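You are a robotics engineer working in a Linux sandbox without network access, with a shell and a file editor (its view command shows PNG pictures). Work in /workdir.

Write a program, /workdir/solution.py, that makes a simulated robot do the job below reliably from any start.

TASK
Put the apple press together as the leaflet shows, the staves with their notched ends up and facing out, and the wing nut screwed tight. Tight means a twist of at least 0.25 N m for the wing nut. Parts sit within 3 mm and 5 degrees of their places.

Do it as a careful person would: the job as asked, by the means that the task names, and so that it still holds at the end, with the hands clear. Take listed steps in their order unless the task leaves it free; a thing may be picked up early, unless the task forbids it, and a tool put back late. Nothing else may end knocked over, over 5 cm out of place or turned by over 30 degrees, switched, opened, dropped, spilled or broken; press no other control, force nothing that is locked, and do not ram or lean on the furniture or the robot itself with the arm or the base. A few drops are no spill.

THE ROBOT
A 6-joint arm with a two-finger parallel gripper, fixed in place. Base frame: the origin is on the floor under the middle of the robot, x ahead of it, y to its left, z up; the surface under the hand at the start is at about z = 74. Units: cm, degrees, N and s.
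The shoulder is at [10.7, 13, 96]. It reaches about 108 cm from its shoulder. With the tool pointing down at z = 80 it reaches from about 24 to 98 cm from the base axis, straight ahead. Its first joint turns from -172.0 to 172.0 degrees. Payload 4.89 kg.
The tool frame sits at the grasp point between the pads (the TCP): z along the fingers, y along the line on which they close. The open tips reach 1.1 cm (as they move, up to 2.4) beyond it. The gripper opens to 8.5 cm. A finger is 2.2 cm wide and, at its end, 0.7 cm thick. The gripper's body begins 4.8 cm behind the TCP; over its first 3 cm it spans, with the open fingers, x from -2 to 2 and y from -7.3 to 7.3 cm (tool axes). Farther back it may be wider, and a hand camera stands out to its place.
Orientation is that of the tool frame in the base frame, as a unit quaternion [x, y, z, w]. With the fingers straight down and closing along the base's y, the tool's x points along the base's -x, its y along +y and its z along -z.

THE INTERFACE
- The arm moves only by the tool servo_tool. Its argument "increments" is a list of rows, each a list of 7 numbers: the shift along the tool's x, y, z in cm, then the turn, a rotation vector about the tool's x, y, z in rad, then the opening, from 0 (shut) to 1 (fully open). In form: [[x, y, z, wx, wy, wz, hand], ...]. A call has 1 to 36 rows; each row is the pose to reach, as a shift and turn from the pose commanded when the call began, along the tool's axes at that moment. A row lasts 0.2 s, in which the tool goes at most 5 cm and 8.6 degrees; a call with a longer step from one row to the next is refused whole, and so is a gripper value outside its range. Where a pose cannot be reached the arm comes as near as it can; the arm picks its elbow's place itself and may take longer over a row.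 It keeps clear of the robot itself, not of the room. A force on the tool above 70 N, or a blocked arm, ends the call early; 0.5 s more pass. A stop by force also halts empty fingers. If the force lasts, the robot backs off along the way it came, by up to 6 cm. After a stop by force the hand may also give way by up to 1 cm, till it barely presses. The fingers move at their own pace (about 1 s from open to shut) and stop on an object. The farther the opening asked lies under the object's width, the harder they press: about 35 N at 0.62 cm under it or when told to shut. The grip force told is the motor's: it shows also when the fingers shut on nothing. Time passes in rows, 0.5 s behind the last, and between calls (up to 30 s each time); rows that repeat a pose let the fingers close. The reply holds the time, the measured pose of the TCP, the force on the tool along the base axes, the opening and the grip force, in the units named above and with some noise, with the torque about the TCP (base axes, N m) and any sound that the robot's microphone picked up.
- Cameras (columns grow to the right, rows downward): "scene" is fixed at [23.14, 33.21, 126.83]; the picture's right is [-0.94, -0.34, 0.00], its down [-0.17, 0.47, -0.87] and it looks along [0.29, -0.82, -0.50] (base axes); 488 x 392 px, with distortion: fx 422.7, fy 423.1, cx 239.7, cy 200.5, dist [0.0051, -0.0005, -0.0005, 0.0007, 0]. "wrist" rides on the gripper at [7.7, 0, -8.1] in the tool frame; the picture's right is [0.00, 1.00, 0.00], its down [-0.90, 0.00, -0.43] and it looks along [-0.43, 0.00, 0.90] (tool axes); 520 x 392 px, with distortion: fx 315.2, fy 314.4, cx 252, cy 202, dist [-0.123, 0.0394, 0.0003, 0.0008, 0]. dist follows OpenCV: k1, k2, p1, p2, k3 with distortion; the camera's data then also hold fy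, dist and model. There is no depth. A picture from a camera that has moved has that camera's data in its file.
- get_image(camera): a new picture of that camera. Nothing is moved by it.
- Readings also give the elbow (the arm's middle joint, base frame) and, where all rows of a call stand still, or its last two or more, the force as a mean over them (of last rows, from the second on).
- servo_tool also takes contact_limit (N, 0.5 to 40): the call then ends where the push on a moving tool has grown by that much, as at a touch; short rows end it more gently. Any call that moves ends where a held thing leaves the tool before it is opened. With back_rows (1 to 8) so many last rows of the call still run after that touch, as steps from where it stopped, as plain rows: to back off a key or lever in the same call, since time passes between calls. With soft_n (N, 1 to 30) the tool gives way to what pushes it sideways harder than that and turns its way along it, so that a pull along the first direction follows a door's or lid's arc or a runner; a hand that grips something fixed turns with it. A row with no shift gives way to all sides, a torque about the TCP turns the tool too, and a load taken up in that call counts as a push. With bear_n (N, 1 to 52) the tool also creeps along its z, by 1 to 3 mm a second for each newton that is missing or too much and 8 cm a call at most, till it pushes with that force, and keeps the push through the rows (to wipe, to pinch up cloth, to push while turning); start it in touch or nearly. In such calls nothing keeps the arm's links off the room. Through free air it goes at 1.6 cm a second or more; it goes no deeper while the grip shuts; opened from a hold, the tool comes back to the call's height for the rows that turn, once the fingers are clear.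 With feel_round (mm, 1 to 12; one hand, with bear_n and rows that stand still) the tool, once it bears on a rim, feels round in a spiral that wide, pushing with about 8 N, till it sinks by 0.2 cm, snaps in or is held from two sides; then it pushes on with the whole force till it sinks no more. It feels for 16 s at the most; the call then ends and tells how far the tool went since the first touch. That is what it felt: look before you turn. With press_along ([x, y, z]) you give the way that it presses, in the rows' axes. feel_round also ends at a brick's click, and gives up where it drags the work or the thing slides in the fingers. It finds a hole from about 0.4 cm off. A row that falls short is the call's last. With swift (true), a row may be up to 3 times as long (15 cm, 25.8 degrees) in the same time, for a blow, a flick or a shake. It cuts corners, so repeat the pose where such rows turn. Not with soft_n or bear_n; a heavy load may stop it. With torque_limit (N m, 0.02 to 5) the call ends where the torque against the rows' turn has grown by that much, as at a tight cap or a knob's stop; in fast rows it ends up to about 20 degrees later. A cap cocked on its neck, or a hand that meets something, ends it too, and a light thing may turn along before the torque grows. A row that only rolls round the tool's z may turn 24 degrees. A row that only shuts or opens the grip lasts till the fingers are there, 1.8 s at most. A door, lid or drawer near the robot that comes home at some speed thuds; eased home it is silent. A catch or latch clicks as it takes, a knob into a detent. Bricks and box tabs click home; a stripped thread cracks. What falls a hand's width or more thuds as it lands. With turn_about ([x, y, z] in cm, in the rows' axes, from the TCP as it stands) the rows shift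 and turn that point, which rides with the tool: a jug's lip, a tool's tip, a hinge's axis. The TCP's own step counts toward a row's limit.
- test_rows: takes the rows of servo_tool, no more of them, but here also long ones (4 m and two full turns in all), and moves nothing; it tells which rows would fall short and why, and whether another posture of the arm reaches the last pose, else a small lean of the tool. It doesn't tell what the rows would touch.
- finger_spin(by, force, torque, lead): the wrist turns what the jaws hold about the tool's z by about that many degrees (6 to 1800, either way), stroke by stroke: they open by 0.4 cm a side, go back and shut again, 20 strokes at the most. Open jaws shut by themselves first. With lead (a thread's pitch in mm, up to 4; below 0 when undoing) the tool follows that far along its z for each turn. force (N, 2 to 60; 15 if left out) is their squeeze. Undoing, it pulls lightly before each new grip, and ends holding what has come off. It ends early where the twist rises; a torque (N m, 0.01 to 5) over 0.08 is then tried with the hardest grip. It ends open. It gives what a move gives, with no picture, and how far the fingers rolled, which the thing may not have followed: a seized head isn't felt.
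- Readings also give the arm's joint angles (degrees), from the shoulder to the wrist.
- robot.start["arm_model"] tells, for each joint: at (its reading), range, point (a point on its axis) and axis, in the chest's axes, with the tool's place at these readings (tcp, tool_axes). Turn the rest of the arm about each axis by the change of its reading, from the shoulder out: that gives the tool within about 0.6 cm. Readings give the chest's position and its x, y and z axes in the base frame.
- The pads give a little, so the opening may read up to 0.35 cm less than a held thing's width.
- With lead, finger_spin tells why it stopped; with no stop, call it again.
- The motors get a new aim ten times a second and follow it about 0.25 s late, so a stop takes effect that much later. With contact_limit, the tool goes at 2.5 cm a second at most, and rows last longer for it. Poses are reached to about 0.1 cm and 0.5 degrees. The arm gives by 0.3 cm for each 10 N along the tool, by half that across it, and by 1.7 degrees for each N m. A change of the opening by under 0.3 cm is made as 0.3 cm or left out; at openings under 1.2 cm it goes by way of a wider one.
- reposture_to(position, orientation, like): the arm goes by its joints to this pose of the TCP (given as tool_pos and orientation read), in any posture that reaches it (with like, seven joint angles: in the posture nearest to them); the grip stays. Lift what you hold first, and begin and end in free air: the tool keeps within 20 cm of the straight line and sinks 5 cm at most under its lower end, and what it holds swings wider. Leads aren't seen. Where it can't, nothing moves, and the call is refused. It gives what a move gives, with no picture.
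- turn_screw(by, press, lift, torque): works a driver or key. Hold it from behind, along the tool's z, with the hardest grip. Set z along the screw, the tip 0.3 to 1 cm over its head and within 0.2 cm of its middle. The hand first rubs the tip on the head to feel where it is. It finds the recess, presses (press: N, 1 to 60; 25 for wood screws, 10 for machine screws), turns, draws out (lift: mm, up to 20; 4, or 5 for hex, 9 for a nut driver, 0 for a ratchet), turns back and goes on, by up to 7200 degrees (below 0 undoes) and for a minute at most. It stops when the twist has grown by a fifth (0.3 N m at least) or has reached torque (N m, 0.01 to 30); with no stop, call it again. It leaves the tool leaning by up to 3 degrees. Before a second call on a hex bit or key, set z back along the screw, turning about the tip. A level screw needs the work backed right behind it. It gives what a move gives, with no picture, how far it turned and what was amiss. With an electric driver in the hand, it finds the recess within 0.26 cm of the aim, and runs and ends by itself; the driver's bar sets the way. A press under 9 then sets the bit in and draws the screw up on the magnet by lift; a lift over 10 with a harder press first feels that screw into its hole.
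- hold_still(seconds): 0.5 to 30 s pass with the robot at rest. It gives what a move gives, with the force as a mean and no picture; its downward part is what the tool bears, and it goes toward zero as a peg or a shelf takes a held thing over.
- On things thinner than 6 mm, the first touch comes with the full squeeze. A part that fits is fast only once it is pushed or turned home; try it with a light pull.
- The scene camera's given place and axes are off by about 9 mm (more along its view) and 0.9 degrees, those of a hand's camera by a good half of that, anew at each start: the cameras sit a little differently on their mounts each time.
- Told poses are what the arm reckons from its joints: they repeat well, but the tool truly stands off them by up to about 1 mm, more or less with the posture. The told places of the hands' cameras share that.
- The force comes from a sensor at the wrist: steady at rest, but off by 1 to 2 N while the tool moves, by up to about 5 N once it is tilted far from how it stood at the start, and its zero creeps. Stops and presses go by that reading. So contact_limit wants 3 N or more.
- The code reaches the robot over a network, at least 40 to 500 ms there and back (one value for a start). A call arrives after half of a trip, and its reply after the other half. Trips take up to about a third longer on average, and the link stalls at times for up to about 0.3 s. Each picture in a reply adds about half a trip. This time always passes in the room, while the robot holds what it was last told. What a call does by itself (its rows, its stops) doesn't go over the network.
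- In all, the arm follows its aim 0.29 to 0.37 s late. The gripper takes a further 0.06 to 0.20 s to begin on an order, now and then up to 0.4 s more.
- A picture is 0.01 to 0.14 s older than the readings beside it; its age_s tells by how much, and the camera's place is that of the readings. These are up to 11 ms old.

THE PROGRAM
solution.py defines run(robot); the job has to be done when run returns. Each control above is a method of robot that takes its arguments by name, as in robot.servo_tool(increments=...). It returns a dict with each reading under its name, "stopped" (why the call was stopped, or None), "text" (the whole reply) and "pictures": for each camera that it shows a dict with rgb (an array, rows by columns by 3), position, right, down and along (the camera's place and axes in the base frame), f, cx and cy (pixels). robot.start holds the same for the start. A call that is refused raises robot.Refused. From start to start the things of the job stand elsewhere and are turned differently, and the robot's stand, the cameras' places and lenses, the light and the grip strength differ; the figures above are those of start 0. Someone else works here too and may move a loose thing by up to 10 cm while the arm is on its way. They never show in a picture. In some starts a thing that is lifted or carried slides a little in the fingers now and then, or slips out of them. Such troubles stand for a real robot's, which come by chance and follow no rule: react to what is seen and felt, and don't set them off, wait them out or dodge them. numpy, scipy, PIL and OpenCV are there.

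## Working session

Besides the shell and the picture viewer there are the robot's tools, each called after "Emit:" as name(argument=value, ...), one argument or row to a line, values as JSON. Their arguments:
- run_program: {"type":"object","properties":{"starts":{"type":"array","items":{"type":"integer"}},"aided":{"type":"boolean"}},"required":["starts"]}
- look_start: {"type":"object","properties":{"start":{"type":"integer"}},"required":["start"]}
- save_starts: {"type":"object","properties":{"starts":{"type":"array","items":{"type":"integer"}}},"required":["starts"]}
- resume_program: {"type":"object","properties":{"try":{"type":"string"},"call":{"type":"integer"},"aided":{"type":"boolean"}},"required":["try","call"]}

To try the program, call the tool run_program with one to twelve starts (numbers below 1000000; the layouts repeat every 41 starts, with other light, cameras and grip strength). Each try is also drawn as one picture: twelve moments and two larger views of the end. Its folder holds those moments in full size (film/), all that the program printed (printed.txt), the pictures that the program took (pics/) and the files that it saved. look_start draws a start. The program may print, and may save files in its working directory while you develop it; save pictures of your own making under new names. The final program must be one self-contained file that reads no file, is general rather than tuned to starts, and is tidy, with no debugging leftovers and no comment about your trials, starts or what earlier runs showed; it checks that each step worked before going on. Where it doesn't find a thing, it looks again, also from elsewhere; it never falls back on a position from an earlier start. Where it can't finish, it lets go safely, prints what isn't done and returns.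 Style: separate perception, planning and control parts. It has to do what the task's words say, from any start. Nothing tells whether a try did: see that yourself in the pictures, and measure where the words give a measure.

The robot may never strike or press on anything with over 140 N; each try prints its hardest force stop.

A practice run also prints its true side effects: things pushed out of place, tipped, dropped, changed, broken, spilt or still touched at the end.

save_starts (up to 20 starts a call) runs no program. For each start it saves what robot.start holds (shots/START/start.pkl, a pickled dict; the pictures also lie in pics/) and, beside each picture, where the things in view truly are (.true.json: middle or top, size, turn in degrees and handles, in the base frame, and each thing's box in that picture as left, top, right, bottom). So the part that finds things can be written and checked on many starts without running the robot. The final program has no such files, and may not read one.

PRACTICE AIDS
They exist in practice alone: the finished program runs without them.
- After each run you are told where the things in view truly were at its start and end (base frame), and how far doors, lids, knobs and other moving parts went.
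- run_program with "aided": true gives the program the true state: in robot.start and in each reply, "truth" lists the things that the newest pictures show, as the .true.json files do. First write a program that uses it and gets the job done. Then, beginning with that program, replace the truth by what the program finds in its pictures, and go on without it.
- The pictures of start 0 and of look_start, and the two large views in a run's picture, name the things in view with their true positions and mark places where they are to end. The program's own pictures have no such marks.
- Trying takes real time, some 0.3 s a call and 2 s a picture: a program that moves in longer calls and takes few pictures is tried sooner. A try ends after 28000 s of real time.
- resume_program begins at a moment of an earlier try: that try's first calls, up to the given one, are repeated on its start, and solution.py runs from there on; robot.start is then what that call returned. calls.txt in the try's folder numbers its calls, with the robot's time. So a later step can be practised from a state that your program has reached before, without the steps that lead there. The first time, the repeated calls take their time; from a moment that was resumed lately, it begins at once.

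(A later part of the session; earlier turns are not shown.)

```bash
cd /workdir/dev; cat t76.py; cat src/e_plan.py
```

```text
from t72 import *
R='081_start500000'
job=offline('082_start500000/state_181.pkl'); b=job.bench
part=min([p for p in b.loose if p.shape is STAVE],key=lambda p:np.linalg.norm(p.middle[:2]-[43.6,-37.9]))
print('edge',b.table.distance(part.middle),'press',b.table.distance(b.base.middle))
other=min([p for p in b.loose if p.shape is STAVE],key=lambda p:np.linalg.norm(p.middle[:2]-[81,-58.6]))
P=[pic(R,n,8.5) for n in (266,270,274,278)]
b.loose.remove(part); b.loose.remove(other)
lying=Hunt(STAVE,P,b.things(),np.array([40,-45,75.]),b.clutter).result([]); print(lying.middle)
b.loose+=[part]
tool=pic(R,258).tool@shift(z=5); print(tool[:3,3],180-lean_of(tool))
for extra in ([lying],[]):
    b.loose+=extra
    mv=job.planner(STAVE).direct(part); t=part.pose@mv.hold; print(t[:3,3],180-lean_of(t),mv.target[:3,3])
    held=Thing(STAVE,inverse(mv.hold)); goal=raised(mv.target,job.height_over(STAVE,mv))@mv.hold
    path=next(carries(raised(t,SKIM),goal,1.05,b.obstacles(part),held,b.table))
    for p in path[:14]@held.pose: print('  ',p[:3,3],'%.1f'%b.table.distance(p[:3,3]))
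    if extra: b.loose.remove(lying)
# =============================================================================
# Planning: the arm's joints, room to move, grasps and routes
# =============================================================================

SHOULDER = np.array([6.0, 0.0, 96.0])
UPPER_ARM, FOREARM, WRIST_SIDE, WRIST_DROP, HAND_LENGTH = 42.5, 39.22, 13.39, 10.0, 24.2
JOINT_LOW = np.array([-113.0, -85.0, 5.0, -55.0, 22.0, -172.0])
JOINT_HIGH = np.array([150.0, 105.0, 158.0, 255.0, 158.0, 172.0])
# For some swings of the first joint, the least lift of the second that keeps the arm off the robot's mast.
MAST_SWINGS = (-113, -110, -107, -104, -85, -10, 10, 20, 40, 75, 120, 150)
MAST_LIFTS = (37, 28, 0, -26, -70, -70, -39, -35, -16, -13.5, 2.5, 20)
FAR = 4.0
STAND_OFF = 9.0
SKIM = 0.5  # how far a part is lifted before it is moved sideways
BACKS = np.array([shift(z=-back) for back in (0, 2, 4.5, STAND_OFF)])


def swing_axes(swing):
    zero = np.zeros_like(swing)
    return np.stack([np.cos(swing), np.sin(swing), zero], -1), np.stack([-np.sin(swing), np.cos(swing), zero], -1)


def arm_at(joints):
    """For rows of six joint angles: the tool's poses, and the elbow and the three wrist joints."""
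    swing, lift, bend, pitch, yaw, roll = np.radians(joints).T[..., None]
    out, side = swing_axes(swing[:, 0])
    elbow = SHOULDER + UPPER_ARM * (np.sin(lift) * out + np.cos(lift) * UP)
    first = elbow + FOREARM * (np.sin(lift + bend) * out + np.cos(lift + bend) * UP)
    slope = lift + bend - pitch
    ahead = np.cos(slope) * out - np.sin(slope) * UP
    second = first + WRIST_SIDE * side
    third = second + WRIST_DROP * ahead
    z = np.cos(yaw) * side - np.sin(yaw) * (np.cos(slope) * UP + np.sin(slope) * out)
    x = -np.cos(roll) * ahead - np.sin(roll) * np.cross(z, ahead)
    poses = np.tile(np.eye(4), (len(joints), 1, 1))
    poses[:, :3] = np.stack([x, np.cross(z, x), z, third + HAND_LENGTH * z], -1)
    return poses, (elbow, first, second, third)


def joint_room(joints):
    """How far each joint is from the ends of its range."""
    room = np.minimum(joints - JOINT_LOW, JOINT_HIGH - joints)
    room[:, 1] = np.minimum(room[:, 1], joints[:, 1] - np.interp(joints[:, 0], MAST_SWINGS, MAST_LIFTS))
    return room


def joints_for(poses, slack=0):
    """The joint angles, elbow up, for each of the tool's poses; NaN where one is out of range by more than a slack."""
    x, z = poses[:, :3, 0], poses[:, :3, 2]
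    third = poses[:, :3, 3] - HAND_LENGTH * z - SHOULDER
    with np.errstate(invalid="ignore", divide="ignore"):
        swing = np.arctan2(third[:, 1], third[:, 0]) - np.arcsin(WRIST_SIDE / np.hypot(third[:, 0], third[:, 1]))
        out, side = swing_axes(swing)
        ahead = unit(np.cross(z, side))
        first = third - WRIST_DROP * ahead
        along, up = (first * out).sum(1), first[:, 2]
        bend = np.arccos((along ** 2 + up ** 2 - UPPER_ARM ** 2 - FOREARM ** 2) / (2 * UPPER_ARM * FOREARM))
        lift = np.arctan2(along, up) - np.arctan2(FOREARM * np.sin(bend), UPPER_ARM + FOREARM * np.cos(bend))
        slope = np.arctan2(-ahead[:, 2], (ahead * out).sum(1))
        roll = np.arctan2(-(x * np.cross(z, ahead)).sum(1), -(x * ahead).sum(1))
        joints = np.degrees(np.c_[swing, lift, bend, lift + bend - slope, np.arccos((z * side).sum(1)), roll])
        joints[~(joint_room(joints) > -slack).all(1)] = np.nan
    return joints


def strain(joints):
    """How near each posture is to the ends of the joints' ranges."""
    return (np.clip(1 - joint_room(joints) / [12, 10, 30, 30, 28, 12], 0, 1) ** 2).sum(1)


def arm_balls(joints):
    """Balls that cover the arm behind the gripper, and how far they and the hand keep from the robot itself."""
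    poses, (elbow, first, second, third) = arm_at(joints)
    side, z = (second - first) / WRIST_SIDE, poses[:, :3, 2]

    def chain(a, b, count):
        return a[:, None] + (b - a)[:, None] * np.linspace(0, 1, count)[:, None]

    upper = chain(SHOULDER + 13.8 * side, elbow + 13.8 * side, 8)
    fore = chain(elbow, first, 9)
    wrist = np.concatenate([chain(first - 2 * side, second, 4), chain(second, third, 3)], 1)
    hand = chain(third - 2 * z, third + 9 * z, 4)
    balls = np.concatenate([upper, fore, wrist, hand], 1)
    radii = np.repeat([6.5, 5.0, 7.6, 5.0, 4.8], [8, 8, 1, 7, 4])
    corners = np.array([(8.2, 0, -10.3), (0, 5, -7), (0, -5, -7), (0, 0, 0), (-3.5, 0, -10.5), (0, 0, -12)])
    outer = np.concatenate([corners @ poses[:, :3, :3].swapaxes(1, 2) + poses[:, None, :3, 3], hand], 1)
    column = np.broadcast_to(SHOULDER + np.outer(np.arange(-40, 8, 6), UP), (len(joints), 8, 3))
    inner = np.concatenate([upper, fore, column], 1)
    apart = np.linalg.norm(outer[:, :, None] - inner[:, None], axis=-1)
    apart -= np.repeat([3.0, 4.5], [6, 4])[:, None] + np.repeat([7.0, 5.0, 11.0], [8, 9, 8])
    return balls, radii, apart.min((1, 2))


class Cloud:
    """Points on the skin of some solids, in bunches, for quick tests of distance."""

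    def __init__(self, solids, spacing=1.0):
        points = np.concatenate([solid.skin(spacing) for solid in solids])
        bunches = [points[np.unique(np.round(points / 0.35), axis=0, return_index=True)[1]]]
        while len(bunches[0]) > 40:
            ordered = [bunch[np.argsort(bunch[:, np.ptp(bunch, axis=0).argmax()])] for bunch in bunches]
            bunches = [half for bunch in ordered for half in np.array_split(bunch, 2)]
        self.points = np.array([np.resize(bunch, (len(bunches[0]), 3)) for bunch in bunches])
        self.centres = (self.points.min(1) + self.points.max(1)) / 2
        self.radii = np.linalg.norm(self.points - self.centres[:, None], axis=2).max(1)

    def distance(self, poses, things):
        """For each pose of the cloud, its distance to the nearest of the things, up to FAR."""
        least = np.full(len(poses), FAR)
        for thing in things:
            local = (inverse(thing.pose) @ poses)[:, :3].swapaxes(1, 2)
            rough = thing.shape.distance(self.centres @ local[:, :3] + local[:, 3:])
            bound = np.minimum(least, (rough + self.radii).min(1) + 1e-6)
            pose, bunch = np.nonzero(rough - self.radii < bound[:, None])
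            fine = thing.shape.distance(self.points[bunch] @ local[pose, :3] + local[pose, 3:])
            np.minimum.at(least, pose, fine.min(1))
        return least


@functools.lru_cache(None)
def hand_cloud(opening):
    return Cloud(make_hand(opening).bulk)


@functools.lru_cache(None)
def shape_cloud(shape):
    return Cloud(shape.bulk)


def room_between(part, other):
    return shape_cloud(part.shape).distance(part.pose[None], [other])[0]


TABLE_TOP = Thing(Shape("table", "table", [box((-300, 300), (-300, 300), (-50, 0))]), flat(0, 0))


def clearances(poses, opening, things, own=()):
    """For each pose of the tool: its joints, the room between robot and things, and that to the table and own.

    The room is below zero where the pose is out of reach.
    """
    joints = joints_for(poses)
    room, under = np.full((2, len(poses)), -1.0)
    live = np.nonzero(~np.isnan(joints[:, 0]))[0]
    cloud = hand_cloud(round(min(opening, WIDEST), 1))
    under[live] = cloud.distance(poses[live], [TABLE_TOP, *own])
    live = live[under[live] > -0.5]
    if len(live):
        balls, radii, least = arm_balls(joints[live])
        least = np.where(least > 0, FAR, -1)
        for thing in [TABLE_TOP, *things]:
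            least = np.minimum(least, (thing.shape.distance(carry(inverse(thing.pose), balls)) - radii).min(1))
        room[live] = np.minimum(least, cloud.distance(poses[live], things))
    return joints, room, under


Grasp = namedtuple("Grasp", "pose width cost berth", defaults=[2.4])


def pinches(lowest, closing, down, width, tilts, cost=0.0, best=0.0):
    """Grasps that close along an axis, leaning about it from down, with the pads reaching as far as lowest."""
    closing, down = np.array(closing, float), np.array(down, float)
    across = np.cross(closing, down)
    grasps = []
    for tilt, sign in itertools.product(tilts, (1, -1)):
        s, c = np.sin(np.radians(tilt)), np.cos(np.radians(tilt))
        z, y = c * down - s * across, sign * closing
        tip = lowest - 1.1 * abs(s) * down - 1.2 * s * across
        pose = frame(np.c_[np.cross(y, z), y, z], tip - tip_reach(width) * z)
        grasps.append(Grasp(pose, width, cost + (abs(abs(tilt) - best) / 30) ** 2))
    return grasps


def either_side(heights, depth, closing, down, *details):
    """Pinches at some heights of a part that lies on one side or the other, reaching a depth past its axis."""
    return [grasp for height in heights for way in (down, -down)
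            for grasp in pinches(height * UP + depth * way, closing, way, *details)]


def camera_low(grasps):
    """The grasps in which the camera is on the lower side of the hand, and sees what hangs under it."""
    return [grasp for grasp in grasps if grasp.pose[2, 0] < 0]


def both_ways(*tilts):
    return sorted({sign * tilt for tilt in tilts for sign in (1, -1)})


def spins(step_degrees):
    return np.array([turn("z", angle) for angle in np.arange(0, 360, step_degrees)])


class Handling:
    """How a part may be held.

    grasps are for putting it on the press, others only for setting it down elsewhere, upright or else
    in one of the tilts; turns leave it looking the same; it comes down on its place from the height entry.
    In cramped places each grasp may also be made with the fingers less far apart.
    """

    def __init__(self, grasps, others, turns, entry, tilts=()):
        cramped = [grasp._replace(cost=grasp.cost + 2, berth=0.9) for grasp in grasps + others]
        self.grasps, self.turns, self.entry, self.tilts = grasps + others + cramped, turns, entry, tilts
        self.final = np.arange(len(self.grasps)) < len(grasps)


X, Y, Z = np.eye(3)
RIM_PINCHES = [grasp._replace(berth=6.8) for grasp in pinches((0, 2.8, SIEVE_TOP / 2), Z, -Y, SIEVE_TOP, (0,), 2.0)]
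HANDLING = {
    STAVE: Handling(
        camera_low(pinches((STAVE_HEAD, 0, 8.9), X, -Z, 1.05, both_ways(8, 16, 24, 32, 40), best=24)),
        pinches((STAVE_HEAD, 0, 8.9), X, -Z, 1.05, both_ways(0, 52, 64, 76), 0.3)
        + pinches((0, 0, 7.8), Y, -Z, 3.8, both_ways(0, 12, 24, 36, 48, 60, 72, 84), 0.3)
        + either_side([7.0], 0.48, Y, X, 3.8, both_ways(0, 20, 35, 45, 55), 0.3, 45)
        + either_side([1.3, 3.0, 5.0, 9.3], 0.48, Y, X, 3.8, both_ways(0, 22, 45), 1.0, 22)
        + either_side([2.0, 5.5], 0.6, X, Y, 1.4, both_ways(0, 25, 50), 1.0)
        + either_side([5.5], -0.7, X, Y, 1.4, both_ways(0, 15, 30), 1.5)
        + pinches((0, 0, 2.0), X, Z, 1.4, both_ways(0, 25, 50), 1.0)
        + pinches((0, 0, 1.7), Y, Z, 3.8, both_ways(0, 20, 40, 60, 75), 2.0)
        + pinches((STAVE_HEAD, 0, 9.4), Y, -Z, 3.8, both_ways(0, 20, 40, 60, 72), 2.0),
        spins(360), RING_TOP - FLOOR, [turn("y", 90), turn("y", -90), turn("x", 90), turn("x", -90)]),
    STRAINER: Handling(
        pinches((0, 0, 0.6), X, -Z, 2.4, (32, 38, 44, 50, 56), best=38),
        pinches((0, 0, 0.6), X, -Z, 2.4, (0, 15, 64)) + RIM_PINCHES,
        spins(15), SPINDLE_TOP - FLOOR, [turn("x", 45)]),
    HOOP: Handling(
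        pinches((8.3, 0, 0.2), Y, -Z, 1.35, (0, -12, -24, -36, -48), best=12), [], spins(180), 2.5),
    FOLLOWER: Handling(
        pinches((0, 0, 7.0), X, -Z, 2.95, (20, 28, 36, 44, 52), best=24),
        pinches((0, 0, 6.0), X, -Z, 2.95, (0, 20, 40, 55, 65, 72, 80, 88, 100, 113, 130)), spins(15), 14.5,
        [FOLLOWER_ON_SIDE]),
    BLOCK: Handling(
        pinches((0, 0, 0.5), Y, -Z, 4.2, both_ways(0, 12, 24, 36, 48)),
        pinches((0, 0.5, 1.17), Z, -Y, 2.35, both_ways(0, 20), 2.0), spins(180), 5.3, [turn("x", 48), turn("x", 132)]),
    COLLAR: Handling(
        pinches((0, 0, 0.15), X, -Z, 3.7, (0, 12, 24, 36)),
        pinches((0, 0, 0.15), X, -Z, 3.7, (48, 56)), spins(15), 2.9),
    NUT: Handling(
        pinches((0, 0, 1.0), X, -Z, NUT_SPAN, (0,)),
        either_side([2.06], 1.03, X, Y, NUT_SPAN, both_ways(0, 30, 38, 45, 52), 0.0, 45)
        + either_side([1.55], 1.03, X, Y, NUT_SPAN, both_ways(38, 45, 52), 2.0, 45)
        + either_side([1.0], 0.55, Z, Y, 2.0, (0,), 2.0)
        + pinches((0, 0, 2.9), X, Z, NUT_SPAN, both_ways(0, 20), 2.0) + pinches((0, 0, 1.8), Y, Z, 2.3, (0,), 2.0),
        spins(180), SPINDLE_TOP - THREAD_START, [turn("x", 90), turn("x", -90), turn("x", 180)]),
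}


def jaws_round(grasp, taking):
    """The opening with which the hand comes to a part or leaves it."""
    return min(grasp.width + (grasp.berth if taking else min(grasp.berth, 1.2)), WIDEST)


def pinned(shape, pose, things):
    """Whether something overhangs a part, so that it can't be lifted straight up."""
    room = shape_cloud(shape).distance(np.array([raised(pose, height) for height in (0, 1.2, 2.5)]), things)
    return room.min() < min(room[0], 0) - 0.35


def grasp_costs(shape, pose, things, shunned, taking, rise, usable):
    """For each usable grasp and each turn of a part at this pose, the cost of taking or leaving it there.

    Poses of the tool like those shunned cost more, and none is tried a third time for taking.
    """
    handling = HANDLING[shape]
    costs = np.full((len(handling.grasps), len(handling.turns)), np.inf)
    if taking and rise and pinned(shape, pose, things):
        return costs
    rises = np.array([shift(z=height) for height in np.linspace(0, rise, int(rise / 2.5) + 2)[1:]])
    for width, berth in {(grasp.width, grasp.berth) for grasp in handling.grasps}:
        chosen = [k for k, grasp in enumerate(handling.grasps)
                  if usable[k] and (grasp.width, grasp.berth) == (width, berth)]
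        if not chosen:
            continue
        tools = (pose @ handling.turns @ np.array([handling.grasps[k].pose for k in chosen])[:, None]).reshape(-1, 4, 4)
        opening = jaws_round(handling.grasps[chosen[0]], taking)
< truncated lines 294-407 >
...ddle):
    """Views from high above anything on the table, on arcs about the robot either side of a bearing."""
    arcs = [(33, 124, 72, side) for side in (-22, 9, 40)]
    arcs += [(radius, 122, 66, side) for radius, side in ((56, 38), (68, 24), (56, 10), (68, -4), (56, -18), (68, -30))]
    views = []
    for radius, height, dip, side in arcs:
        heading = max(middle + side, -90)
        views.append(view_of(carry(flat(*SHOULDER[:2], heading, 0), (radius, 0, height)), 0, heading, dip))
    return views


def views_near(point, distance, heading, dip, things, held):
    """Views of a point that are in easy reach and well clear of things, those most like the one asked for first."""
    options = list(itertools.product((0, 6, 12, 20), (0, -25, 25, -50, 50, -80, 80, 180), (0, -12, 12, -24)))
    poses = np.array([view_of(point, distance + far, heading + side, dip + up) for far, side, up in options])
    joints, rooms = loaded_clearances(poses, WIDEST, things, held)
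    cost = np.where(rooms.min(0) > 3.5, np.abs(options) @ [0.08, 0.02, 0.05] + 3 * strain(joints), np.inf)
    return poses[np.argsort(cost)[:np.isfinite(cost).sum()]]


Move = namedtuple("Move", "grasp hold target entry final cost")
EASY = 6.0


def turned(move, spin):
    """The same move of the hand for a part that is turned by the inverse of a spin about its own axis."""
    return move._replace(hold=spin @ move.hold, target=move.target @ inverse(spin))


def levelling(part):
    """The turn about its axis that levels the wings of a nut on its side, which rests at any small roll."""
    if part.shape is not NUT or abs(part.pose[2, 2]) > 0.5:
        return np.eye(4)
    return turn("z", wrap(np.degrees(np.arctan2(-part.pose[2, 0], part.pose[2, 1])), 180))


def cut_off(part, things):
    """Whether the things leave no easy way to take a part."""
    every = np.ones(len(HANDLING[part.shape].grasps), bool)
    return grasp_costs(part.shape, part.pose @ levelling(part), things, (), True, 2.5, every).min() > EASY


def peril(points, table):
    """The cost of handling a part at these points, so near to the table's edge."""
    return (np.clip(table.distance(points) + 29, 0, None) / 5.5) ** 2


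def drawn_in(start, goal, opening, things, held, table):
    """The tool's path that draws a load inward from near the table's edge, as low as the things about it allow."""
    rays, path = circle(1, count=24)[:, None] * np.arange(0, 25, 1.5)[:, None], start[None]
    lengths = np.linalg.norm(rays, axis=2)
    for rise in (0, 0, 2.5, 6):
        top = raised(path[-1], start[2, 3] + rise - path[-1][2, 3])
        points = carry(top, held.middle) + rays
        onward = np.linalg.norm((points - carry(goal, held.middle))[..., :2], axis=2)
        cost = np.where(lengths <= onward[0, 0], peril(points, table) + (lengths + onward) / 8, np.inf)
        enough = cost[0, 0] - 2
        if cost.min() > enough:
            break
        poses = np.array([shift(*way) @ top for way in rays.reshape(-1, 3)])
        joints, rooms = loaded_clearances(poses, opening, things, held)
        free = (rooms > np.minimum(1.3, rooms[:, :1] - 0.2 + 0.2 * lengths.ravel()))[::2].all(0)
        free = np.logical_and.accumulate((free & np.isfinite(joints[:, 0])).reshape(cost.shape), 1)
        cost = np.where(free, cost + strain(joints).reshape(cost.shape), np.inf)
        if cost.min() < enough:
            path = np.concatenate([path, straight(path[-1], top, 1.2), straight(top, poses[cost.argmin()], 1.2)])
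    return path


def carries(start, goal, opening, things, held, table):
    """Yields free paths for a load, first those that keep it low until it is well inside the table's edge."""
    inward = drawn_in(start, goal, opening, things, held, table)
    if len(inward) > 1 and passable(inward, opening, things, held, (1.0, SKIM / 2)):
        for path in itertools.islice(routes(inward[-1], goal, opening, things, held), 2):
            yield np.concatenate([inward, path])
    yield from routes(start, goal, opening, things, held)


def spots_for(shape, things, table, source, press):
    """Yields places with free table round them, each with its cost, the cheapest first.

    Good ones are in easy reach, well off the edge, and near to both a source and the press.
    """
    points = grid(np.arange(-20, 100, 3.0), np.arange(-90, 90, 3.0), [TABLE + 1]).reshape(-1, 3)
    points = points[(table.distance(points) < -shape.radius - 3) & (bearing(points) > -95)]
    low, high = room_at(points, things), room_at(points + 8 * UP, things)
    cost = ((np.linalg.norm((points - SHOULDER)[:, :2], axis=1) - 62) / 13) ** 2 + peril(points, table)
    cost += np.clip(14 - np.minimum(low + 4, high), 0, None) ** 2 / 20
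    cost += np.linalg.norm(points - source, axis=1) / 15 + np.linalg.norm(points - press, axis=1) / 25
    cost[np.minimum(low, high) < shape.radius + 2] = np.inf
    least = cost.min(initial=np.inf)
    while np.isfinite(cost.min(initial=np.inf)):
        spot = points[cost.argmin()]
        yield spot, cost.min() - least
        cost[np.linalg.norm(points - spot, axis=1) < 9] = np.inf


def overhead(shape, place):
    """How far above its place a part hangs clear of the press."""
    return max(HANDLING[shape].entry, TABLE + FLOOR + STAVE_HEIGHT - place[2, 3]) + 1.5


class Planner:
    """Plans the moves of parts of one shape toward their places."""

    def __init__(self, shape, places, things, table, shunned):
        self.shape, self.places, self.things, self.table, self.shunned = shape, places, things, table, shunned
        self.handling = HANDLING[shape]
        self.every = np.ones(len(self.handling.grasps), bool)

    def costs(self, pose, part, taking, rise, usable):
        others = [thing for thing in self.things if thing is not part]
        return grasp_costs(self.shape, pose, others, self.shunned, taking, rise, usable)

    def mounting(self, part):
        return [self.costs(place, part, False, overhead(self.shape, place), self.handling.final)
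                for place in self.places]

    def cheapest(self, taking, targets, leaving, onward, final):
        """The move with the least cost of taking, leaving and going on from there."""
        total = taking.min(1) + np.min(leaving, 2) + np.reshape(onward, (-1, 1))
        target, k = np.unravel_index(total.argmin(), total.shape)
        start, end = self.handling.turns[taking[k].argmin()], self.handling.turns[leaving[target][k].argmin()]
        grasp, entry = self.handling.grasps[k], self.handling.entry if final else 0.5
        return Move(grasp, start @ grasp.pose, targets[target] @ end @ inverse(start), entry, final, total.min())

    def direct(self, part):
        """The best way to take a part straight to one of the places."""
        taking = self.costs(part.pose, part, True, 2.5, self.handling.final)
        return self.cheapest(taking, self.places, self.mounting(part), 0, True)

    def stops(self, spots, tilts, part, usable, finishing):
        """Poses of rest on some spots, the cost of each grasp there, and that of going on from each."""
        span = 360 if tilts else 360 / len(self.handling.turns)
        poses = [flat(*spot[:2], heading, 0) @ resting(self.shape, tilt)
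                 for spot, _ in spots for heading in np.arange(0, span, 20) for tilt in tilts or [np.eye(4)]]
        there = [self.costs(pose, part, True, 2.5, usable) for pose in poses]
        onward = np.minimum((np.min(there, 2) + finishing).min(1), 3 * EASY)
        return poses, there, onward + EASY / 2 + np.repeat([cost for _, cost in spots], len(poses) // len(spots))

    def detour(self, taking, part=None):
        """The best way, if there is one, to a free spot on the table from which the part can be taken anew.

        The part is stood upright, or failing that laid down so that it can be stood up or mounted next.
        """
        others = [thing for thing in self.things if thing is not part]
        press = self.places[0][:3, 3]
        source = part.middle if part else press
        spots = list(itertools.islice(spots_for(self.shape, others, self.table, source, press), 12))
        if not spots or np.isinf(taking.min()):
            return []

        def best(batches, *details):
            moves = []
            for batch in filter(None, batches):
                moves.append(self.cheapest(taking, *self.stops(batch, *details), False))
                if moves[-1].cost < 3 * EASY:
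                    break
            return sorted([move for move in moves if np.isfinite(move.cost)], key=lambda move: move.cost)[:1]

        mounting = np.min(self.mounting(part), (0, 2))
        usable = np.isfinite(taking.min(1)) | self.handling.final
        upright = best([spots[k:k + 3] for k in (0, 3, 6, 9)], (), part, usable, mounting)
        if upright or not self.handling.tilts:
            return upright
        _, there, onward = self.stops(spots[:6], (), part, self.every, mounting)
        finishing = np.minimum(mounting, (np.min(there, 2) + onward[:, None]).min(0))
        return best([spots[k:k + 2] for k in (0, 2, 4)], self.handling.tilts, part, self.every, finishing)

    def fetch(self, parts):
        """The part that is best taken next, and its move."""
        options = [(part, self.direct(part)) for part in parts]
        for part, move in sorted(options, key=lambda option: option[1].cost):
            if min(option[1].cost for option in options) > EASY + (len(options) > len(parts)) * 2 * EASY:
                options += [(part, move) for move in self.shift_aside(part)]
        return min(options, key=lambda option: option[1].cost)

    def shift_aside(self, part):
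        """The move, if there is one, that takes a part to a free spot."""
        roll = levelling(part)
        moves = self.detour(self.costs(part.pose @ roll, part, True, 2.5, self.every), part)
        return [turned(move, roll) for move in moves]

    def set_aside(self, move):
        """The move, if there is one, that puts the part in the hand down on the table."""
        taking = np.array([[0 if grasp is move.grasp else np.inf] for grasp in self.handling.grasps])
        return [other._replace(hold=move.hold, target=other.target @ other.hold @ inverse(move.hold))
                for other in self.detour(taking)]

    def swing_back(self, part):
        """The grasp and the tool's path, if there are any, that turn a mounted part about the spindle to its place."""
        place = self.places[0] @ like_turn(self.shape, self.places[0], part.pose)
        costs = sum(self.costs(pose, part, True, 0, self.every) for pose in (part.pose, place))
        k, spin = np.unravel_index(costs.argmin(), costs.shape)
        grasp, poses = self.handling.grasps[k], np.r_[part.pose[None], straight(part.pose, place, 1.0)]
        return [(grasp, poses @ self.handling.turns[spin] @ grasp.pose)] if np.isfinite(costs.min()) else []


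def scoops(part, things):
    """Moves that take a strainer which stands on its hub: one finger goes under the rim, and tips it up in closing."""
    edge, moves = shift(0, -HUB_RADIUS, HUB_TOP), []
    for grasp, spin in itertools.product(RIM_PINCHES, spins(15)):
        hold = spin @ edge @ turn("x", -29) @ inverse(edge) @ grasp.pose
        joints, room, under = clearances(part.pose @ hold @ BACKS, jaws_round(grasp, True), things, [part])
        if room.min() > 0.5 and under.min() > 0.1:
            moves.append(Move(grasp, hold, part.pose, 0.5, False, strain(joints).max() - room.min() / FAR))
    return sorted(moves, key=lambda move: move.cost)


def ways_out(part, things, table):
    """The shifts that a hemmed-in part has room for, on the table and in reach; first those that free it most."""
    cloud, every, found = shape_cloud(part.shape), np.ones(len(HANDLING[part.shape].grasps), bool), []
    for way in np.r_[circle(5, count=24), circle(10, count=24)]:
        poses = np.array([shift(*share * way) @ part.pose for share in np.linspace(0, 1, 9)])
        room = cloud.distance(poses, things)
        before, after = np.linalg.norm((poses[[0, -1], :3, 3] - SHOULDER)[:, :2], axis=1)
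        safe = after < max(before, 88) and table.distance(part.middle + way) < -10
        if safe and room.min() > min(room[0] - 0.25, 0.5):
            cost = grasp_costs(part.shape, poses[-1] @ levelling(part), things, (), True, 2.5, every).min()
            found.append((min(cost, 2 * EASY) - room[-1] - room.min() + peril(part.middle + way, table), way))
    return [way for _, way in sorted(found, key=lambda pair: pair[0])]


def draggable(part):
    """Whether a part is slid by pressing on its disc, which is nearer than its far side, and not by a push."""
    return part.shape is FOLLOWER and lean_of(part.pose) < 5


def pushes(part, things, table):
    """Yields the tool's poses before and after a stroke that slides a part out with the shut fingertips."""
    leans = [(0, 0), *itertools.product((15, 30, 45, 58), range(0, 360, 15))]
    tools = np.concatenate([turn("z", toward) @ turn("x", 180 + lean) @ spins(30) for lean, toward in leans])
    tools = tools @ shift(z=-tip_reach(0))
    pads = np.concatenate([pad.corners for pad in make_hand(0).solids[:2]])
    sag = -(tools[:, 2, :3] @ pads.T + tools[:, 2, 3:]).min(1)
    skin = carry(part.pose, shape_cloud(part.shape).points).reshape(-1, 3) - part.middle
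    for way in ways_out(part, things, table):
        ahead = unit(way)
        if draggable(part):
            behind, height, stroke, least = 1.6 - DISC_RADIUS, TABLE + DISC_TOP + 0.3, way, -1
        else:
            behind = -(skin @ ahead)[np.abs(skin @ np.cross(UP, ahead)) < 1.5].min() + 1.7
            height, stroke, least = max(part.middle[2] - 0.8, TABLE + 0.3), way + ahead, -0.2
        starts = shift(*part.middle[:2] - behind * ahead[:2], height) @ tools
        starts[:, 2, 3] += sag
        starts = starts[starts[:, :3, 2] @ ahead > least]
        cost = 1 + starts[:, 2, 2]
        for share, back in [*itertools.product((0, 1), (0, 2, 4.5, STAND_OFF)), (0.25, 0), (0.5, 0), (0.75, 0)]:
            poses = shift(*share * stroke) @ starts @ shift(z=-back)
            joints, room, under = clearances(poses, 0, things, [part] * (share == 0))
            cost = cost + strain(joints) + np.clip(1 - room / 2, 0, 1) ** 2
            free = (room > 0.2) & (under > 0.15)
            starts, cost = starts[free], cost[free]
        if len(starts):
            yield starts[cost.argmin()], shift(*stroke) @ starts[cost.argmin()]


def like_turn(shape, pose, other):
    """The turn that leaves a shape looking the same and brings its pose nearest to another."""
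    turns = HANDLING[shape].turns
    turns = spins(1) if len(turns) > 2 else turns
    return turns[(pose @ turns * other)[:, :3, :3].sum((1, 2)).argmax()]


def adapted(move, part, planned):
    """The move for a part whose pose is now better known, with the hand as near as may be to the planned pose."""
    return turned(move, like_turn(part.shape, part.pose, planned @ inverse(move.hold)))
```

```bash
cd /workdir/dev; sed -n 288,410p src/e_plan.py; time python3 t76.py | grep -v hunt
```

```text
        found[live] = worst[live]
        failures = sum((np.linalg.norm((tools - other)[:, :3, 3], axis=1) < 2.5)
                       & ((tools * other)[:, :3, :3].sum((1, 2)) > 2.85) for other in shunned)
        costs[chosen] = np.where(taking & (failures > 1), np.inf, found + 4 * failures).reshape(len(chosen), -1)
    return costs + np.array([grasp.cost / 2 for grasp in handling.grasps])[:, None]


def straight(start, goal, spacing=2.0):
    distance, angle = gap(start, goal)
    count = int(np.ceil(max(distance / spacing, angle / (1.9 * spacing), 1e-9)))
    return np.array([between(start, goal, (k + 1) / count) for k in range(count)])


def sweep(start, goal):
    """The tool's poses while the joints go evenly from one posture to another."""
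    a, b = joints_for(np.array([start, goal]))
    if np.abs(a - b).max() < 1e-6:
        return goal[None]
    poses = arm_at(np.linspace(a, b, 400))[0]
    moved = np.linalg.norm(np.diff(poses[:, :3, 3], axis=0), axis=1)
    turned = np.degrees(np.linalg.norm(np.diff(poses[:, :3, :3], axis=0), axis=(1, 2)) / np.sqrt(2))
    way = np.cumsum(np.maximum(moved / 1.7, turned / 3.2))
    picked = np.searchsorted(way, np.linspace(0, way[-1], int(way[-1]) + 2)[1:-1])
    return np.concatenate([poses[picked + 1], goal[None]])


def aloft(pose, height):
    """The pose raised to a height, and drawn in or out as far as it takes to be in easy reach."""
    if pose[2, 3] >= height:
        return pose
    out = unit((pose[:3, 3] - SHOULDER) * [1, 1, 0])
    pulls = np.array([0, -1, 1, -2, 2, -4, 4, -6, 6, -9, 9, -12, 12, -16, -20])
    poses = np.array([shift(*(pull * out + (height - pose[2, 3]) * UP)) @ pose for pull in pulls])
    joints = joints_for(poses)
    cost = np.nan_to_num(np.abs(pulls) + 3 * strain(joints), nan=np.inf)
    return poses[cost.argmin()] if np.isfinite(cost.min()) else None


def eased(pose):
    """For a pose just out of the joints' ranges, one a little above it that is within them, if there is one."""
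    joints = np.clip(joints_for(pose[None], 30), JOINT_LOW + 4, JOINT_HIGH - 4)
    turned_back = pose if np.isnan(joints).any() else frame(arm_at(joints)[0][0, :3, :3], pose[:3, 3])
    found = [aloft(start, pose[2, 3] + 1.5) for start in (pose, turned_back)]
    return min((other for other in found if other is not None), key=lambda other: gap(pose, other)[0], default=pose)


def loaded_clearances(poses, opening, things, held):
    """For each pose of the tool: its joints, and the rooms to things and table, of the robot and then of its load."""
    joints, *rooms = clearances(poses, opening, things)
    if held:
        rooms += [shape_cloud(held.shape).distance(poses @ held.pose, others) for others in (things, [TABLE_TOP])]
    return joints, np.array(rooms)


def passable(path, opening, things, held, margins):
    """Whether robot and load keep the margins to things and table along a path; above its ends less will do."""
    path = path[np.isfinite(joints_for(path[:3])[:, 0]).argmax():]  # it may begin just beyond the reach reckoned with
    joints, rooms = loaded_clearances(path, opening, things, held)
    if np.isnan(joints).any() or np.abs(np.diff(joints, axis=0)).max() > 30:
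        return False
    steps = np.diff(path, axis=0)
    lengths = np.linalg.norm(steps[:, :2, 3], axis=1) + 3 * np.linalg.norm(steps[:, :3, :3], axis=(1, 2))
    way = np.r_[0, np.cumsum(lengths)]
    for room, margin in zip(rooms, itertools.cycle(margins)):
        ends = np.minimum(min(room[0], 1) - 0.3 + 0.2 * way, min(room[-1], 1) - 0.3 + 0.2 * (way[-1] - way))
        if (room < np.minimum(margin, ends)).any():
            return False
    return True


def routes(start, goal, opening, things, held=None):
    """Yields free paths between two poses: the low and direct ones first."""
    def vias():
        for height in (0, *((83, 87) if held else ()), 92, 97, 102, 107, 112, 118):
            yield aloft(start, height), aloft(goal, height)
        for rise, height in itertools.product((5, 10), (102, 110, 118)):
            ends = [raised(pose, np.clip(height - pose[2, 3], 0, rise)) for pose in (start, goal)]
            yield ends[0], aloft(start, height), aloft(goal, height), ends[1]
        joints = joints_for(np.array([start, goal]))
        for height, lift, bend in itertools.product((0, 100, 108, 116), (-5, -25), (85, 105)):
            tucked = [arm_at(np.array([[q[0], lift, bend, lift + bend + 10, 90, q[5]]]))[0][0] for q in joints]
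            yield aloft(start, height), *tucked, aloft(goal, height)

    for margin in (3.0, 1.5):
        for via in vias():
            if any(pose is None for pose in via) or np.isnan(joints_for(np.array(via))).any():
                continue
            legs = [straight(start, via[0]), *map(sweep, via, via[1:]), straight(via[-1], goal)]
            if passable(np.concatenate([start[None], *legs]), opening, things, held, (margin, margin)):
                yield np.concatenate([leg[(len(leg) - 1) % 2::2] for leg in legs])


def view_of(point, distance, heading, dip):
    """The tool's pose at which the camera looks at a point, toward a heading and so far below level."""
    return shift(*point) @ turn("z", heading + 90) @ turn("x", 90 + dip) @ shift(z=-distance) @ inverse(CAMERA_MOUNT)


def bearing(points):
    return np.degrees(np.arctan2(points[..., 1] - SHOULDER[1], points[..., 0] - SHOULDER[0]))


def survey_views(middle):
    """Views from high above anything on the table, on arcs about the robot either side of a bearing."""
    arcs = [(33, 124, 72, side) for side in (-22, 9, 40)]
    arcs += [(radius, 122, 66, side) for radius, side in ((56, 38), (68, 24), (56, 10), (68, -4), (56, -18), (68, -30))]
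    views = []
    for radius, height, dip, side in arcs:
        heading = max(middle + side, -90)
        views.append(view_of(carry(flat(*SHOULDER[:2], heading, 0), (radius, 0, height)), 0, heading, dip))
    return views


def views_near(point, distance, heading, dip, things, held):
    """Views of a point that are in easy reach and well clear of things, those most like the one asked for first."""
    options = list(itertools.product((0, 6, 12, 20), (0, -25, 25, -50, 50, -80, 80, 180), (0, -12, 12, -24)))
    poses = np.array([view_of(point, distance + far, heading + side, dip + up) for far, side, up in options])
    joints, rooms = loaded_clearances(poses, WIDEST, things, held)
    cost = np.where(rooms.min(0) > 3.5, np.abs(options) @ [0.08, 0.02, 0.05] + 3 * strain(joints), np.inf)
    return poses[np.argsort(cost)[:np.isfinite(cost).sum()]]


Move = namedtuple("Move", "grasp hold target entry final cost")
EASY = 6.0
edge -7.846060010429198 press -24.104064204755097
[ 40.83 -45.12  75.18]
[ 43.44 -37.79  84.65] 32.16465378261594
[ 43.28 -37.36  85.53] 31.999077801780516 [ 52.43 -59.71  77.  ]
   [ 43.57 -37.96  78.49] -7.8
   [ 43.57 -37.96  82.49] -7.8
   [ 43.57 -37.96  86.48] -7.8
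   [ 43.57 -37.96  90.47] -7.8
   [ 45.   -41.01  91.08] -11.0
   [ 46.35 -44.02  91.48] -14.2
   [ 47.69 -47.13  91.7 ] -17.3
   [ 48.98 -50.27  91.71] -20.5
   [ 50.21 -53.42  91.52] -23.6
   [ 51.37 -56.57  91.11] -26.7
   [ 52.43 -59.71  90.47] -29.7
   [ 52.43 -59.71  89.5 ] -29.7
[ 43.28 -37.36  85.53] 31.999077801780516 [ 52.43 -59.71  77.  ]
   [ 43.57 -37.96  74.5 ] -7.8
   [ 43.57 -37.96  74.5 ] -7.8
   [ 44.37 -38.75  74.5 ] -9.0
   [ 45.16 -39.55  74.5 ] -10.1
   [ 45.96 -40.34  74.5 ] -11.2
   [ 46.75 -41.14  74.5 ] -12.3
   [ 47.55 -41.93  74.5 ] -13.5
   [ 48.34 -42.73  74.5 ] -14.6
   [ 49.14 -43.53  74.5 ] -15.7
   [ 49.94 -44.32  74.5 ] -16.8
   [ 50.73 -45.12  74.5 ] -18.0
   [ 51.53 -45.91  74.5 ] -19.1
   [ 52.32 -46.71  74.5 ] -20.2
   [ 53.12 -47.5   74.5 ] -21.3
real	0m13.540s
user	0m13.492s
sys	0m0.220s
```

```bash
cd /workdir/dev; sed -n 1,330p src/g_job.py
```

```text
# =============================================================================
# The job
# =============================================================================

STEPS = [STRAINER, *[STAVE] * 8, HOOP, FOLLOWER, BLOCK, COLLAR, NUT]
SEATS = {STRAINER: FLOOR, HOOP: FLOOR + STAVE_SHOULDER, FOLLOWER: 5.4, BLOCK: 14.6, COLLAR: 17.0, NUT: THREAD_START}
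NUT_SEAT = 18.2
TIGHT = 0.42
TRIES, SEARCHES = 20, 3

# The offsets at which a part is tried in its place; each LOOK begins with a new picture.
LOOK = np.zeros((1, 3))
PROBES = np.r_[LOOK, LOOK, circle(0.18, count=4)[[1, 3, 0, 2]], LOOK, circle(0.33, count=8)[[2, 6, 1, 5, 3, 7, 0, 4]]]

# From where to look at a point: degrees round from the robot's side, and degrees below level.
SIDES = ((-65, 62), (65, 62), (160, 75), (0, 45))
BASE_SIDES = ((-95, 70), (0, 50), (95, 70))
SEARCH_SIDES = ((-40, 55), (40, 55), (-130, 72), (120, 72))


class Bench:
    """What stands where on the table, and the looking that keeps this true."""

    def __init__(self, arm):
        self.arm, self.base, self.table = arm, None, None
        self.mounted, self.loose, self.scenery, self.clutter = [], [], [], []

    def things(self, without=None):
        known = [self.base, *self.mounted, *self.loose, *self.scenery]
        return [thing for thing in known if thing and thing is not without]

    def obstacles(self, without=None):
        return self.things(without) + self.clutter

    def missing(self):
        """The shape of each part that is not accounted for."""
        known = [thing.shape for thing in [*self.mounted, *self.loose, self.arm.load] if thing]
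        return [shape for k, shape in enumerate(STEPS) if STEPS[:k].count(shape) >= known.count(shape)]

    def places(self, shape):
        """The poses on the press that a part of this shape can be put to."""
        if shape is NUT:
            return raised(self.base.pose, SEATS[NUT]) @ spins(30)[:6]
        if shape is not STAVE:
            return [raised(self.base.pose, SEATS[shape]) @ turn("z", 90)]
        pockets = self.base.pose @ spins(45) @ shift(STAVE_MIDDLE, 0, FLOOR)
        pockets = np.array([pose for pose in pockets if all(gap(pose, part.pose)[0] > 1 for part in self.mounted)])
        room = np.min([shape_cloud(STAVE).distance(raised(pockets, height), self.loose) for height in (0, 8)], 0)
        return pockets[room > 0.3] if (room > 0.3).any() else pockets

    def built_up(self, shape):
        """The fixed things, with the press as it will stand by the time the last part of a shape is taken."""
        last = len(STEPS) - 1 - STEPS[::-1].index(shape)
        later = [Thing(kind, place) for kind in set(STEPS[len(self.mounted):last]) for place in self.places(kind)]
        return [self.base, *self.mounted, *later, *self.scenery, *self.clutter]

    def travel(self, goal, opening=None):
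        """Takes the hand to a pose by a free route; returns whether there was one."""
        arm = self.arm
        if np.isnan(joints_for(arm.aim[None])).any():
            log("NOTE eased", joints_for(arm.aim[None], 30))  #D
            arm.feel_toward(eased(arm.aim), 0.5, 6)
        opening = None if arm.load else opening
        task = arm.aim, goal, max(arm.opening, opening or 0), self.obstacles()
        for path in itertools.islice(carries(*task, arm.load, self.table) if arm.load else routes(*task), 5):
            log("NOTE path refused", arm.robot.test_rows(increments=arm.rows(path[np.unique(np.linspace(0, len(path) - 1, 30).astype(int))]))["text"][:300]) if arm.load and not arm.can_follow(path) else 0  #D
            if arm.can_follow(path):
                arm.jaws = opening or arm.jaws
                arm.fly(path)
                return True
        return False

    def look_at(self, point, distance, side, dip):
        for view in views_near(point, distance, bearing(point) + side, dip, self.obstacles(), self.arm.load)[:8]:
            if self.travel(view, WIDEST):
                return [self.arm.picture()]
        return []

    def look_round(self, point, distance, sides=SIDES):
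        point = np.r_[point[:2], TABLE + 3]
        return [picture for side, dip in sides for picture in self.look_at(point, distance, side, dip)]

    def survey(self, middle):
        """Looks over the whole table about a bearing, and finds all things; returns whether the base is among them."""
        arm, pictures = self.arm, []
        arm.glide(aloft(arm.aim, 114), 4)
        for side in (0, 45, -45):
            pictures += [arm.picture() for view in survey_views(middle + side) if self.travel(view, WIDEST)]
            arm.eye.learn_told(pictures)
            arm.eye.balance(pictures)
            if self.meet_base(pictures):
                break
        else:
            return False
        volume = Volume(pictures, *AREA)
        self.scenery += find(HOLDER, volume, pictures, self.things())
        for shape in LOOKS:
            if shape in STEPS:
                self.loose += find(shape, volume, pictures, self.things(), STEPS.count(shape))
        self.table = table_in(pictures)
        self.search(self.base.middle)
        self.clutter = [Thing(Clutter(pictures, self.things(), self.table), np.eye(4))]
        return True

    def meet_base(self, pictures):
        """Finds the base, adds close pictures of it, and by them finds how the camera sits on the hand."""
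        volume = Volume(pictures, *AREA, cell=1.0)
        for pose in volume.candidates(BASE, resting(BASE), ALL_WAYS, 2):
            self.base, self.arm.eye.mount = Thing(BASE, pose), self.arm.eye.told
            fit(self.base, in_view(self.base, pictures), reaches=(14, 10, 6, 4, 3), calibrate=True)
            self.scenery = find(LEAFLET, volume, pictures, [self.base], least=0.2)
            centre = carry(self.base.pose, 5 * UP)
            close = [picture for side, dip in BASE_SIDES for picture in self.look_at(centre, 33, side, dip)]
            pictures[:0] = close
            if self.calibrate(pictures, close) > 0.5:
                return True
        return False

    def calibrate(self, pictures, close):
        """Fits the base and the camera's mount, from farther afield if need be; returns the share seen in place."""
        for reaches in ((12, 8, 5, 3), (20, 14, 8, 5, 3), (32, 20, 12, 8, 5, 3), (20, 12, 8, 5, 3)):
            fit(self.base, in_view(self.base, pictures), reaches=reaches, calibrate=True)
            self.base = best_fit(BASE, self.base.pose @ spins(45), close, reaches=(3, 2))[0]
            share = fit(self.base, in_view(self.base, pictures), reaches=(3, 2, 2), calibrate=True)
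            log("base %.2f" % share)  #D
            if share > 0.8:
                break
        return share

    def follow_base(self):
        """Finds the base again; what is mounted goes with it."""
        pictures, base = self.look_round(self.base.pose[:3, 3], 40), self.base
        volume = Volume(pictures, base.middle[:2] - 30, base.middle[:2] + 30)
        starts = [base.pose]
        for pose in volume.candidates(BASE, resting(BASE), ALL_WAYS, 1):
            starts += list(best_fit(BASE, [pose], pictures, reaches=(10, 6, 3))[0].pose @ spins(45))
        seen = best_fit(BASE, starts, pictures, self.scenery, (6, 3, 2))[0]
        for _ in range(2):
            change = seen.pose @ inverse(base.pose)
            for thing in [base, *self.mounted]:
                thing.pose = change @ thing.pose
            fit(seen, pictures or [self.arm.picture()], reaches=(3, 2), others=self.things(base))
        log("  base again", base.pose[:2, 3], heading_of(base.pose))  #D
        return pictures

    def take_stock(self, point, pictures):
        """Strikes off the parts that the pictures don't show where they were, and hunts for all missing ones."""
        near = [part for part in self.loose if np.linalg.norm((part.middle - point)[:2]) < 28]
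        gone = [part for part in near if belied(part, pictures, self.things(part), 0.45)]
        self.loose = [part for part in self.loose if part not in gone]
        for shape in self.missing() if pictures else ():
            keep("hunt", shape, pictures, self.things(), point)  #D
            part = Hunt(shape, pictures, self.things(), point, self.clutter).result(self.places(shape))
            if part and part.askew:
                closer = self.look_round(part.middle, 28 + max(part.middle[2] - TABLE - 3, 0))
                keep("hunt", shape, closer + pictures, self.things(), part.middle)  #D
                part = Hunt(shape, closer + pictures, self.things(), part.middle, self.clutter).result([part.pose])
                part = None if not closer or part and belied(part, closer, self.things(), 0.4) else part
            if part and self.table.distance(part.middle) < 0:
                log("  found", shape.name, true_near(part))  #D
                (self.mounted if self.in_place(part) else self.loose).append(part)

    def in_place(self, part):
        """Whether a part whose turn it is sits in a place on the press."""
        if part.shape is NUT or part.shape is not STEPS[len(self.mounted)]:
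            return False
        gaps = [gap(place @ like_turn(part.shape, place, part.pose), part.pose) for place in self.places(part.shape)]
        return any(distance < 0.25 and angle < 3 for distance, angle in gaps)

    def review(self, point):
        """Brings the knowledge of things about a point up to date."""
        if np.linalg.norm((point - self.base.middle)[:2]) < 18:
            self.take_stock(point, self.follow_base())
        else:
            self.take_stock(point, self.look_round(point, 42))

    def search(self, point, shapes=STEPS):
        """Looks about a point in ever wider rings, for as long as a part of these shapes is missing."""
        for spot in point + np.r_[np.zeros((1, 3)), circle(28, count=6), circle(56, count=12)]:
            if set(self.missing()) & set(shapes) and self.table.distance(spot) < 0:
                self.take_stock(spot, self.look_round(spot, 48, SEARCH_SIDES))

    def confirm(self, part, pictures):
        """Whether the last picture shows the part about where it was; all of them then refine its pose."""
        look, others, shape = LOOKS[part.shape], self.things(part), part.shape
        if part.askew:
            seen = best_fit(shape, [part.pose], part.askew + pictures, others, (3, 2), part.play)[0]
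            share = 1 - belied(seen, pictures[-1:], others, 0.35)
        else:
            poses = [spun(part.pose, shape, degrees) for degrees in look.spins]
            seen, share = best_fit(shape, poses, pictures[-1:], others, look.reaches)
            if len(pictures) > 1 and np.linalg.norm(seen.middle - part.middle) < 0.5:
                seen = best_fit(shape, [part.pose, seen.pose], pictures, others, (3, 2))[0]
        log("  confirm %.2f" % share, off(part.pose, seen.pose))  #D
        if share > 0.42:
            part.pose = seen.pose
        else:  #D
            overlay("%04d_lost" % self.arm.reading["t"], pictures[-1], [seen], others=others)  #D
        return share > 0.42

    def sight_base(self, picture):
        """The change of pose that takes the base to where the picture shows it."""
        seen, others = Thing(BASE, self.base.pose), self.things(self.base)
        fit(seen, [picture], UNMOVED, others=others)
        log("  base", off(self.base.pose, seen.pose)[[0, 1, 5]])  #D
        overlay("%04d_base" % picture.time, picture, [seen], others=others)  #D
        if gap(seen.pose, self.base.pose)[0] > 0.4 or belied(seen, [picture], others, 0.25):
            raise Setback("the base is not where it was", self.base.middle)
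        return seen.pose @ inverse(self.base.pose)

    def astray(self, sides=SIDES[:2]):
        """Looks at the press; returns the mounted parts that have swung about the spindle, and those not seen."""
        pictures = self.look_round(self.base.pose[:3, 3], 45, sides)
        lengthwise = [part for part in self.mounted if part.shape in (HOOP, BLOCK)]
        for part in lengthwise:
            part.pose = swung(part, pictures, self.things(part))
        angles = [wrap(heading_of(part.pose) - heading_of(self.places(part.shape)[0]), 180) for part in lengthwise]
        return ([part for part, angle in zip(lengthwise, angles) if abs(angle) > 2.5],
                [part for part in self.mounted if belied(part, pictures, self.things(part), 0.15)])


class Job:
    """The steps of the leaflet, each tried again until it is seen and felt to have worked."""

    def __init__(self, robot):
        self.robot, self.arm = robot, Arm(robot)
        self.bench = Bench(self.arm)
        self.move, self.shunned, self.doubts, self.twist = None, [], [], 0.0

    def planner(self, shape):
        return Planner(shape, self.bench.places(shape), self.bench.obstacles(), self.bench.table, self.shunned)

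    def options(self, parts, foresight):
        """Yields the moves that could come next, the most urgent first.

        With foresight, parts that the growing press would cut off are fetched nearer.  Then comes the best
        move for one of the parts whose turn it is, and last the moves that clear their neighbours away.
        """
        for part in self.bench.loose if foresight else ():
            if cut_off(part, self.bench.built_up(part.shape)):
                log("NOTE cut off", part.shape.name)  #D
                yield from ((part, move) for move in self.planner(part.shape).shift_aside(part))
        part, move = self.planner(parts[0].shape).fetch(parts)
        if np.isfinite(move.cost):
            yield part, move
        for part, other in itertools.product(parts, self.bench.loose):
            needed = room_between(part, other) + 1
            for move in self.planner(other.shape).shift_aside(other) if other not in parts and needed < FAR else ():
                if room_between(part, Thing(other.shape, move.target)) > needed:
                    yield other, move

    def choose(self, parts, foresight):
        """The next part to take and a move for it that has a free route, or None."""
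        bench = self.bench
        for _ in range(6):
            part, move = next(self.options(parts, foresight), (None, None))
            if not part:
                break
            log(part.shape.name, part.middle, "cost %.1f" % move.cost, move.final, "lean %.0f" % (180 - lean_of(part.pose @ move.hold)))  #D
            start = raised(part.pose, SKIM) @ move.hold
            goal = raised(move.target, self.height_over(part.shape, move)) @ move.hold
            held = Thing(part.shape, inverse(move.hold))
            if next(routes(start, goal, move.grasp.width, bench.obstacles(part), held), None) is not None:
                return part, move
            self.shunned += [part.pose @ move.hold, move.target @ move.hold]
        return None

    def scoop(self, part):
        """Takes a strainer that lies upside down by its rim, if there is a way; returns whether it is held."""
        for move in scoops(part, self.bench.obstacles(part)):
            if all(gap(part.pose @ move.hold, other)[1] > 25 for other in self.shunned):
                log("NOTE scoop", (part.pose @ move.hold)[:3, 2:].T)  #D
                self.take(part, move)
                hold = like_turn(STRAINER, np.eye(4), self.move.hold @ inverse(move.grasp.pose)) @ move.grasp.pose
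                self.move, self.arm.load.pose = move._replace(hold=hold), inverse(hold)
                return True
        return False

    def nudge(self, parts):
        """Slides one of the parts, none of which can be gripped where it lies, to where it has more room."""
        arm, bench = self.arm, self.bench
        arm.set_jaws(0)
        for part in parts:
            untried = (push for push in pushes(part, bench.obstacles(part), bench.table)
                       if all(gap(push[0], other)[0] > 2 for other in self.shunned))
            for start, end in itertools.islice(untried, 4):
                if bench.travel(start @ shift(z=-STAND_OFF)):
                    log("NOTE nudge", part.shape.name, part.middle, (end - start)[:3, 3], start[:3, 2])  #D
                    bench.loose.remove(part)
                    way, met = (end - start)[:3, 3], arm.feel_toward(start, 0.5, 5)
                    if met or (arm.drag(way) if draggable(part) else arm.feel_toward(end, 0.5, 5)):
                        self.shunned.append(start)
                    say(arm, "pushed %s" % off(end, arm.pose))  #D
                    arm.glide(between(arm.aim, start, 0.05) @ shift(z=-STAND_OFF))
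                    return bench.review(part.middle + way)
        raise Setback(f"found no way to move the {parts[0].shape.name}", parts[0].middle)

    @staticmethod
    def height_over(shape, move):
        return overhead(shape, move.target) if move.final else 2.0

    def approach(self, part, move):
        """Brings the open hand round a part, looking twice on the way; returns the move as it is then."""
        arm, planned, pictures = self.arm, part.pose @ move.hold, []
        for back in (4.0, 0.0):
            pictures.append(arm.picture())
            if not self.bench.confirm(part, pictures):
                self.bench.loose.remove(part)
                raise Setback(f"the {part.shape.name} is not where it was", part.middle)
            move = adapted(move, part, planned)
            goal = part.pose @ move.hold
            if gap(planned, goal)[0] > 1.0 or gap(planned, goal)[1] > 10:
                raise Setback(f"the {part.shape.name} stands otherwise than was thought")
            if arm.feel_toward(goal @ shift(z=-back), 0.5, 6) and gap(arm.pose, goal)[0] > 0.35:
                raise Setback(f"the hand met something on its way to the {part.shape.name}", part.middle)
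        return move

    def take(self, part, move):
        """Grips a part and lifts it."""
        arm, planned, jaws = self.arm, part.pose @ move.hold, jaws_round(move.grasp, True)
        clear = planned @ shift(z=-STAND_OFF)
        if not self.bench.travel(clear, jaws):
            self.shunned.append(planned)
            raise Setback(f"found no way to the {part.shape.name}")
        try:
            move = self.approach(part, move)
            slack = to_twist(inverse(arm.pose) @ part.pose @ move.hold) * [1, 0, 1, 0, 1, 0]
            arm.set_jaws(0)
            say(arm, "shut")  #D
            if abs(arm.opening - move.grasp.width) > 0.5:
```

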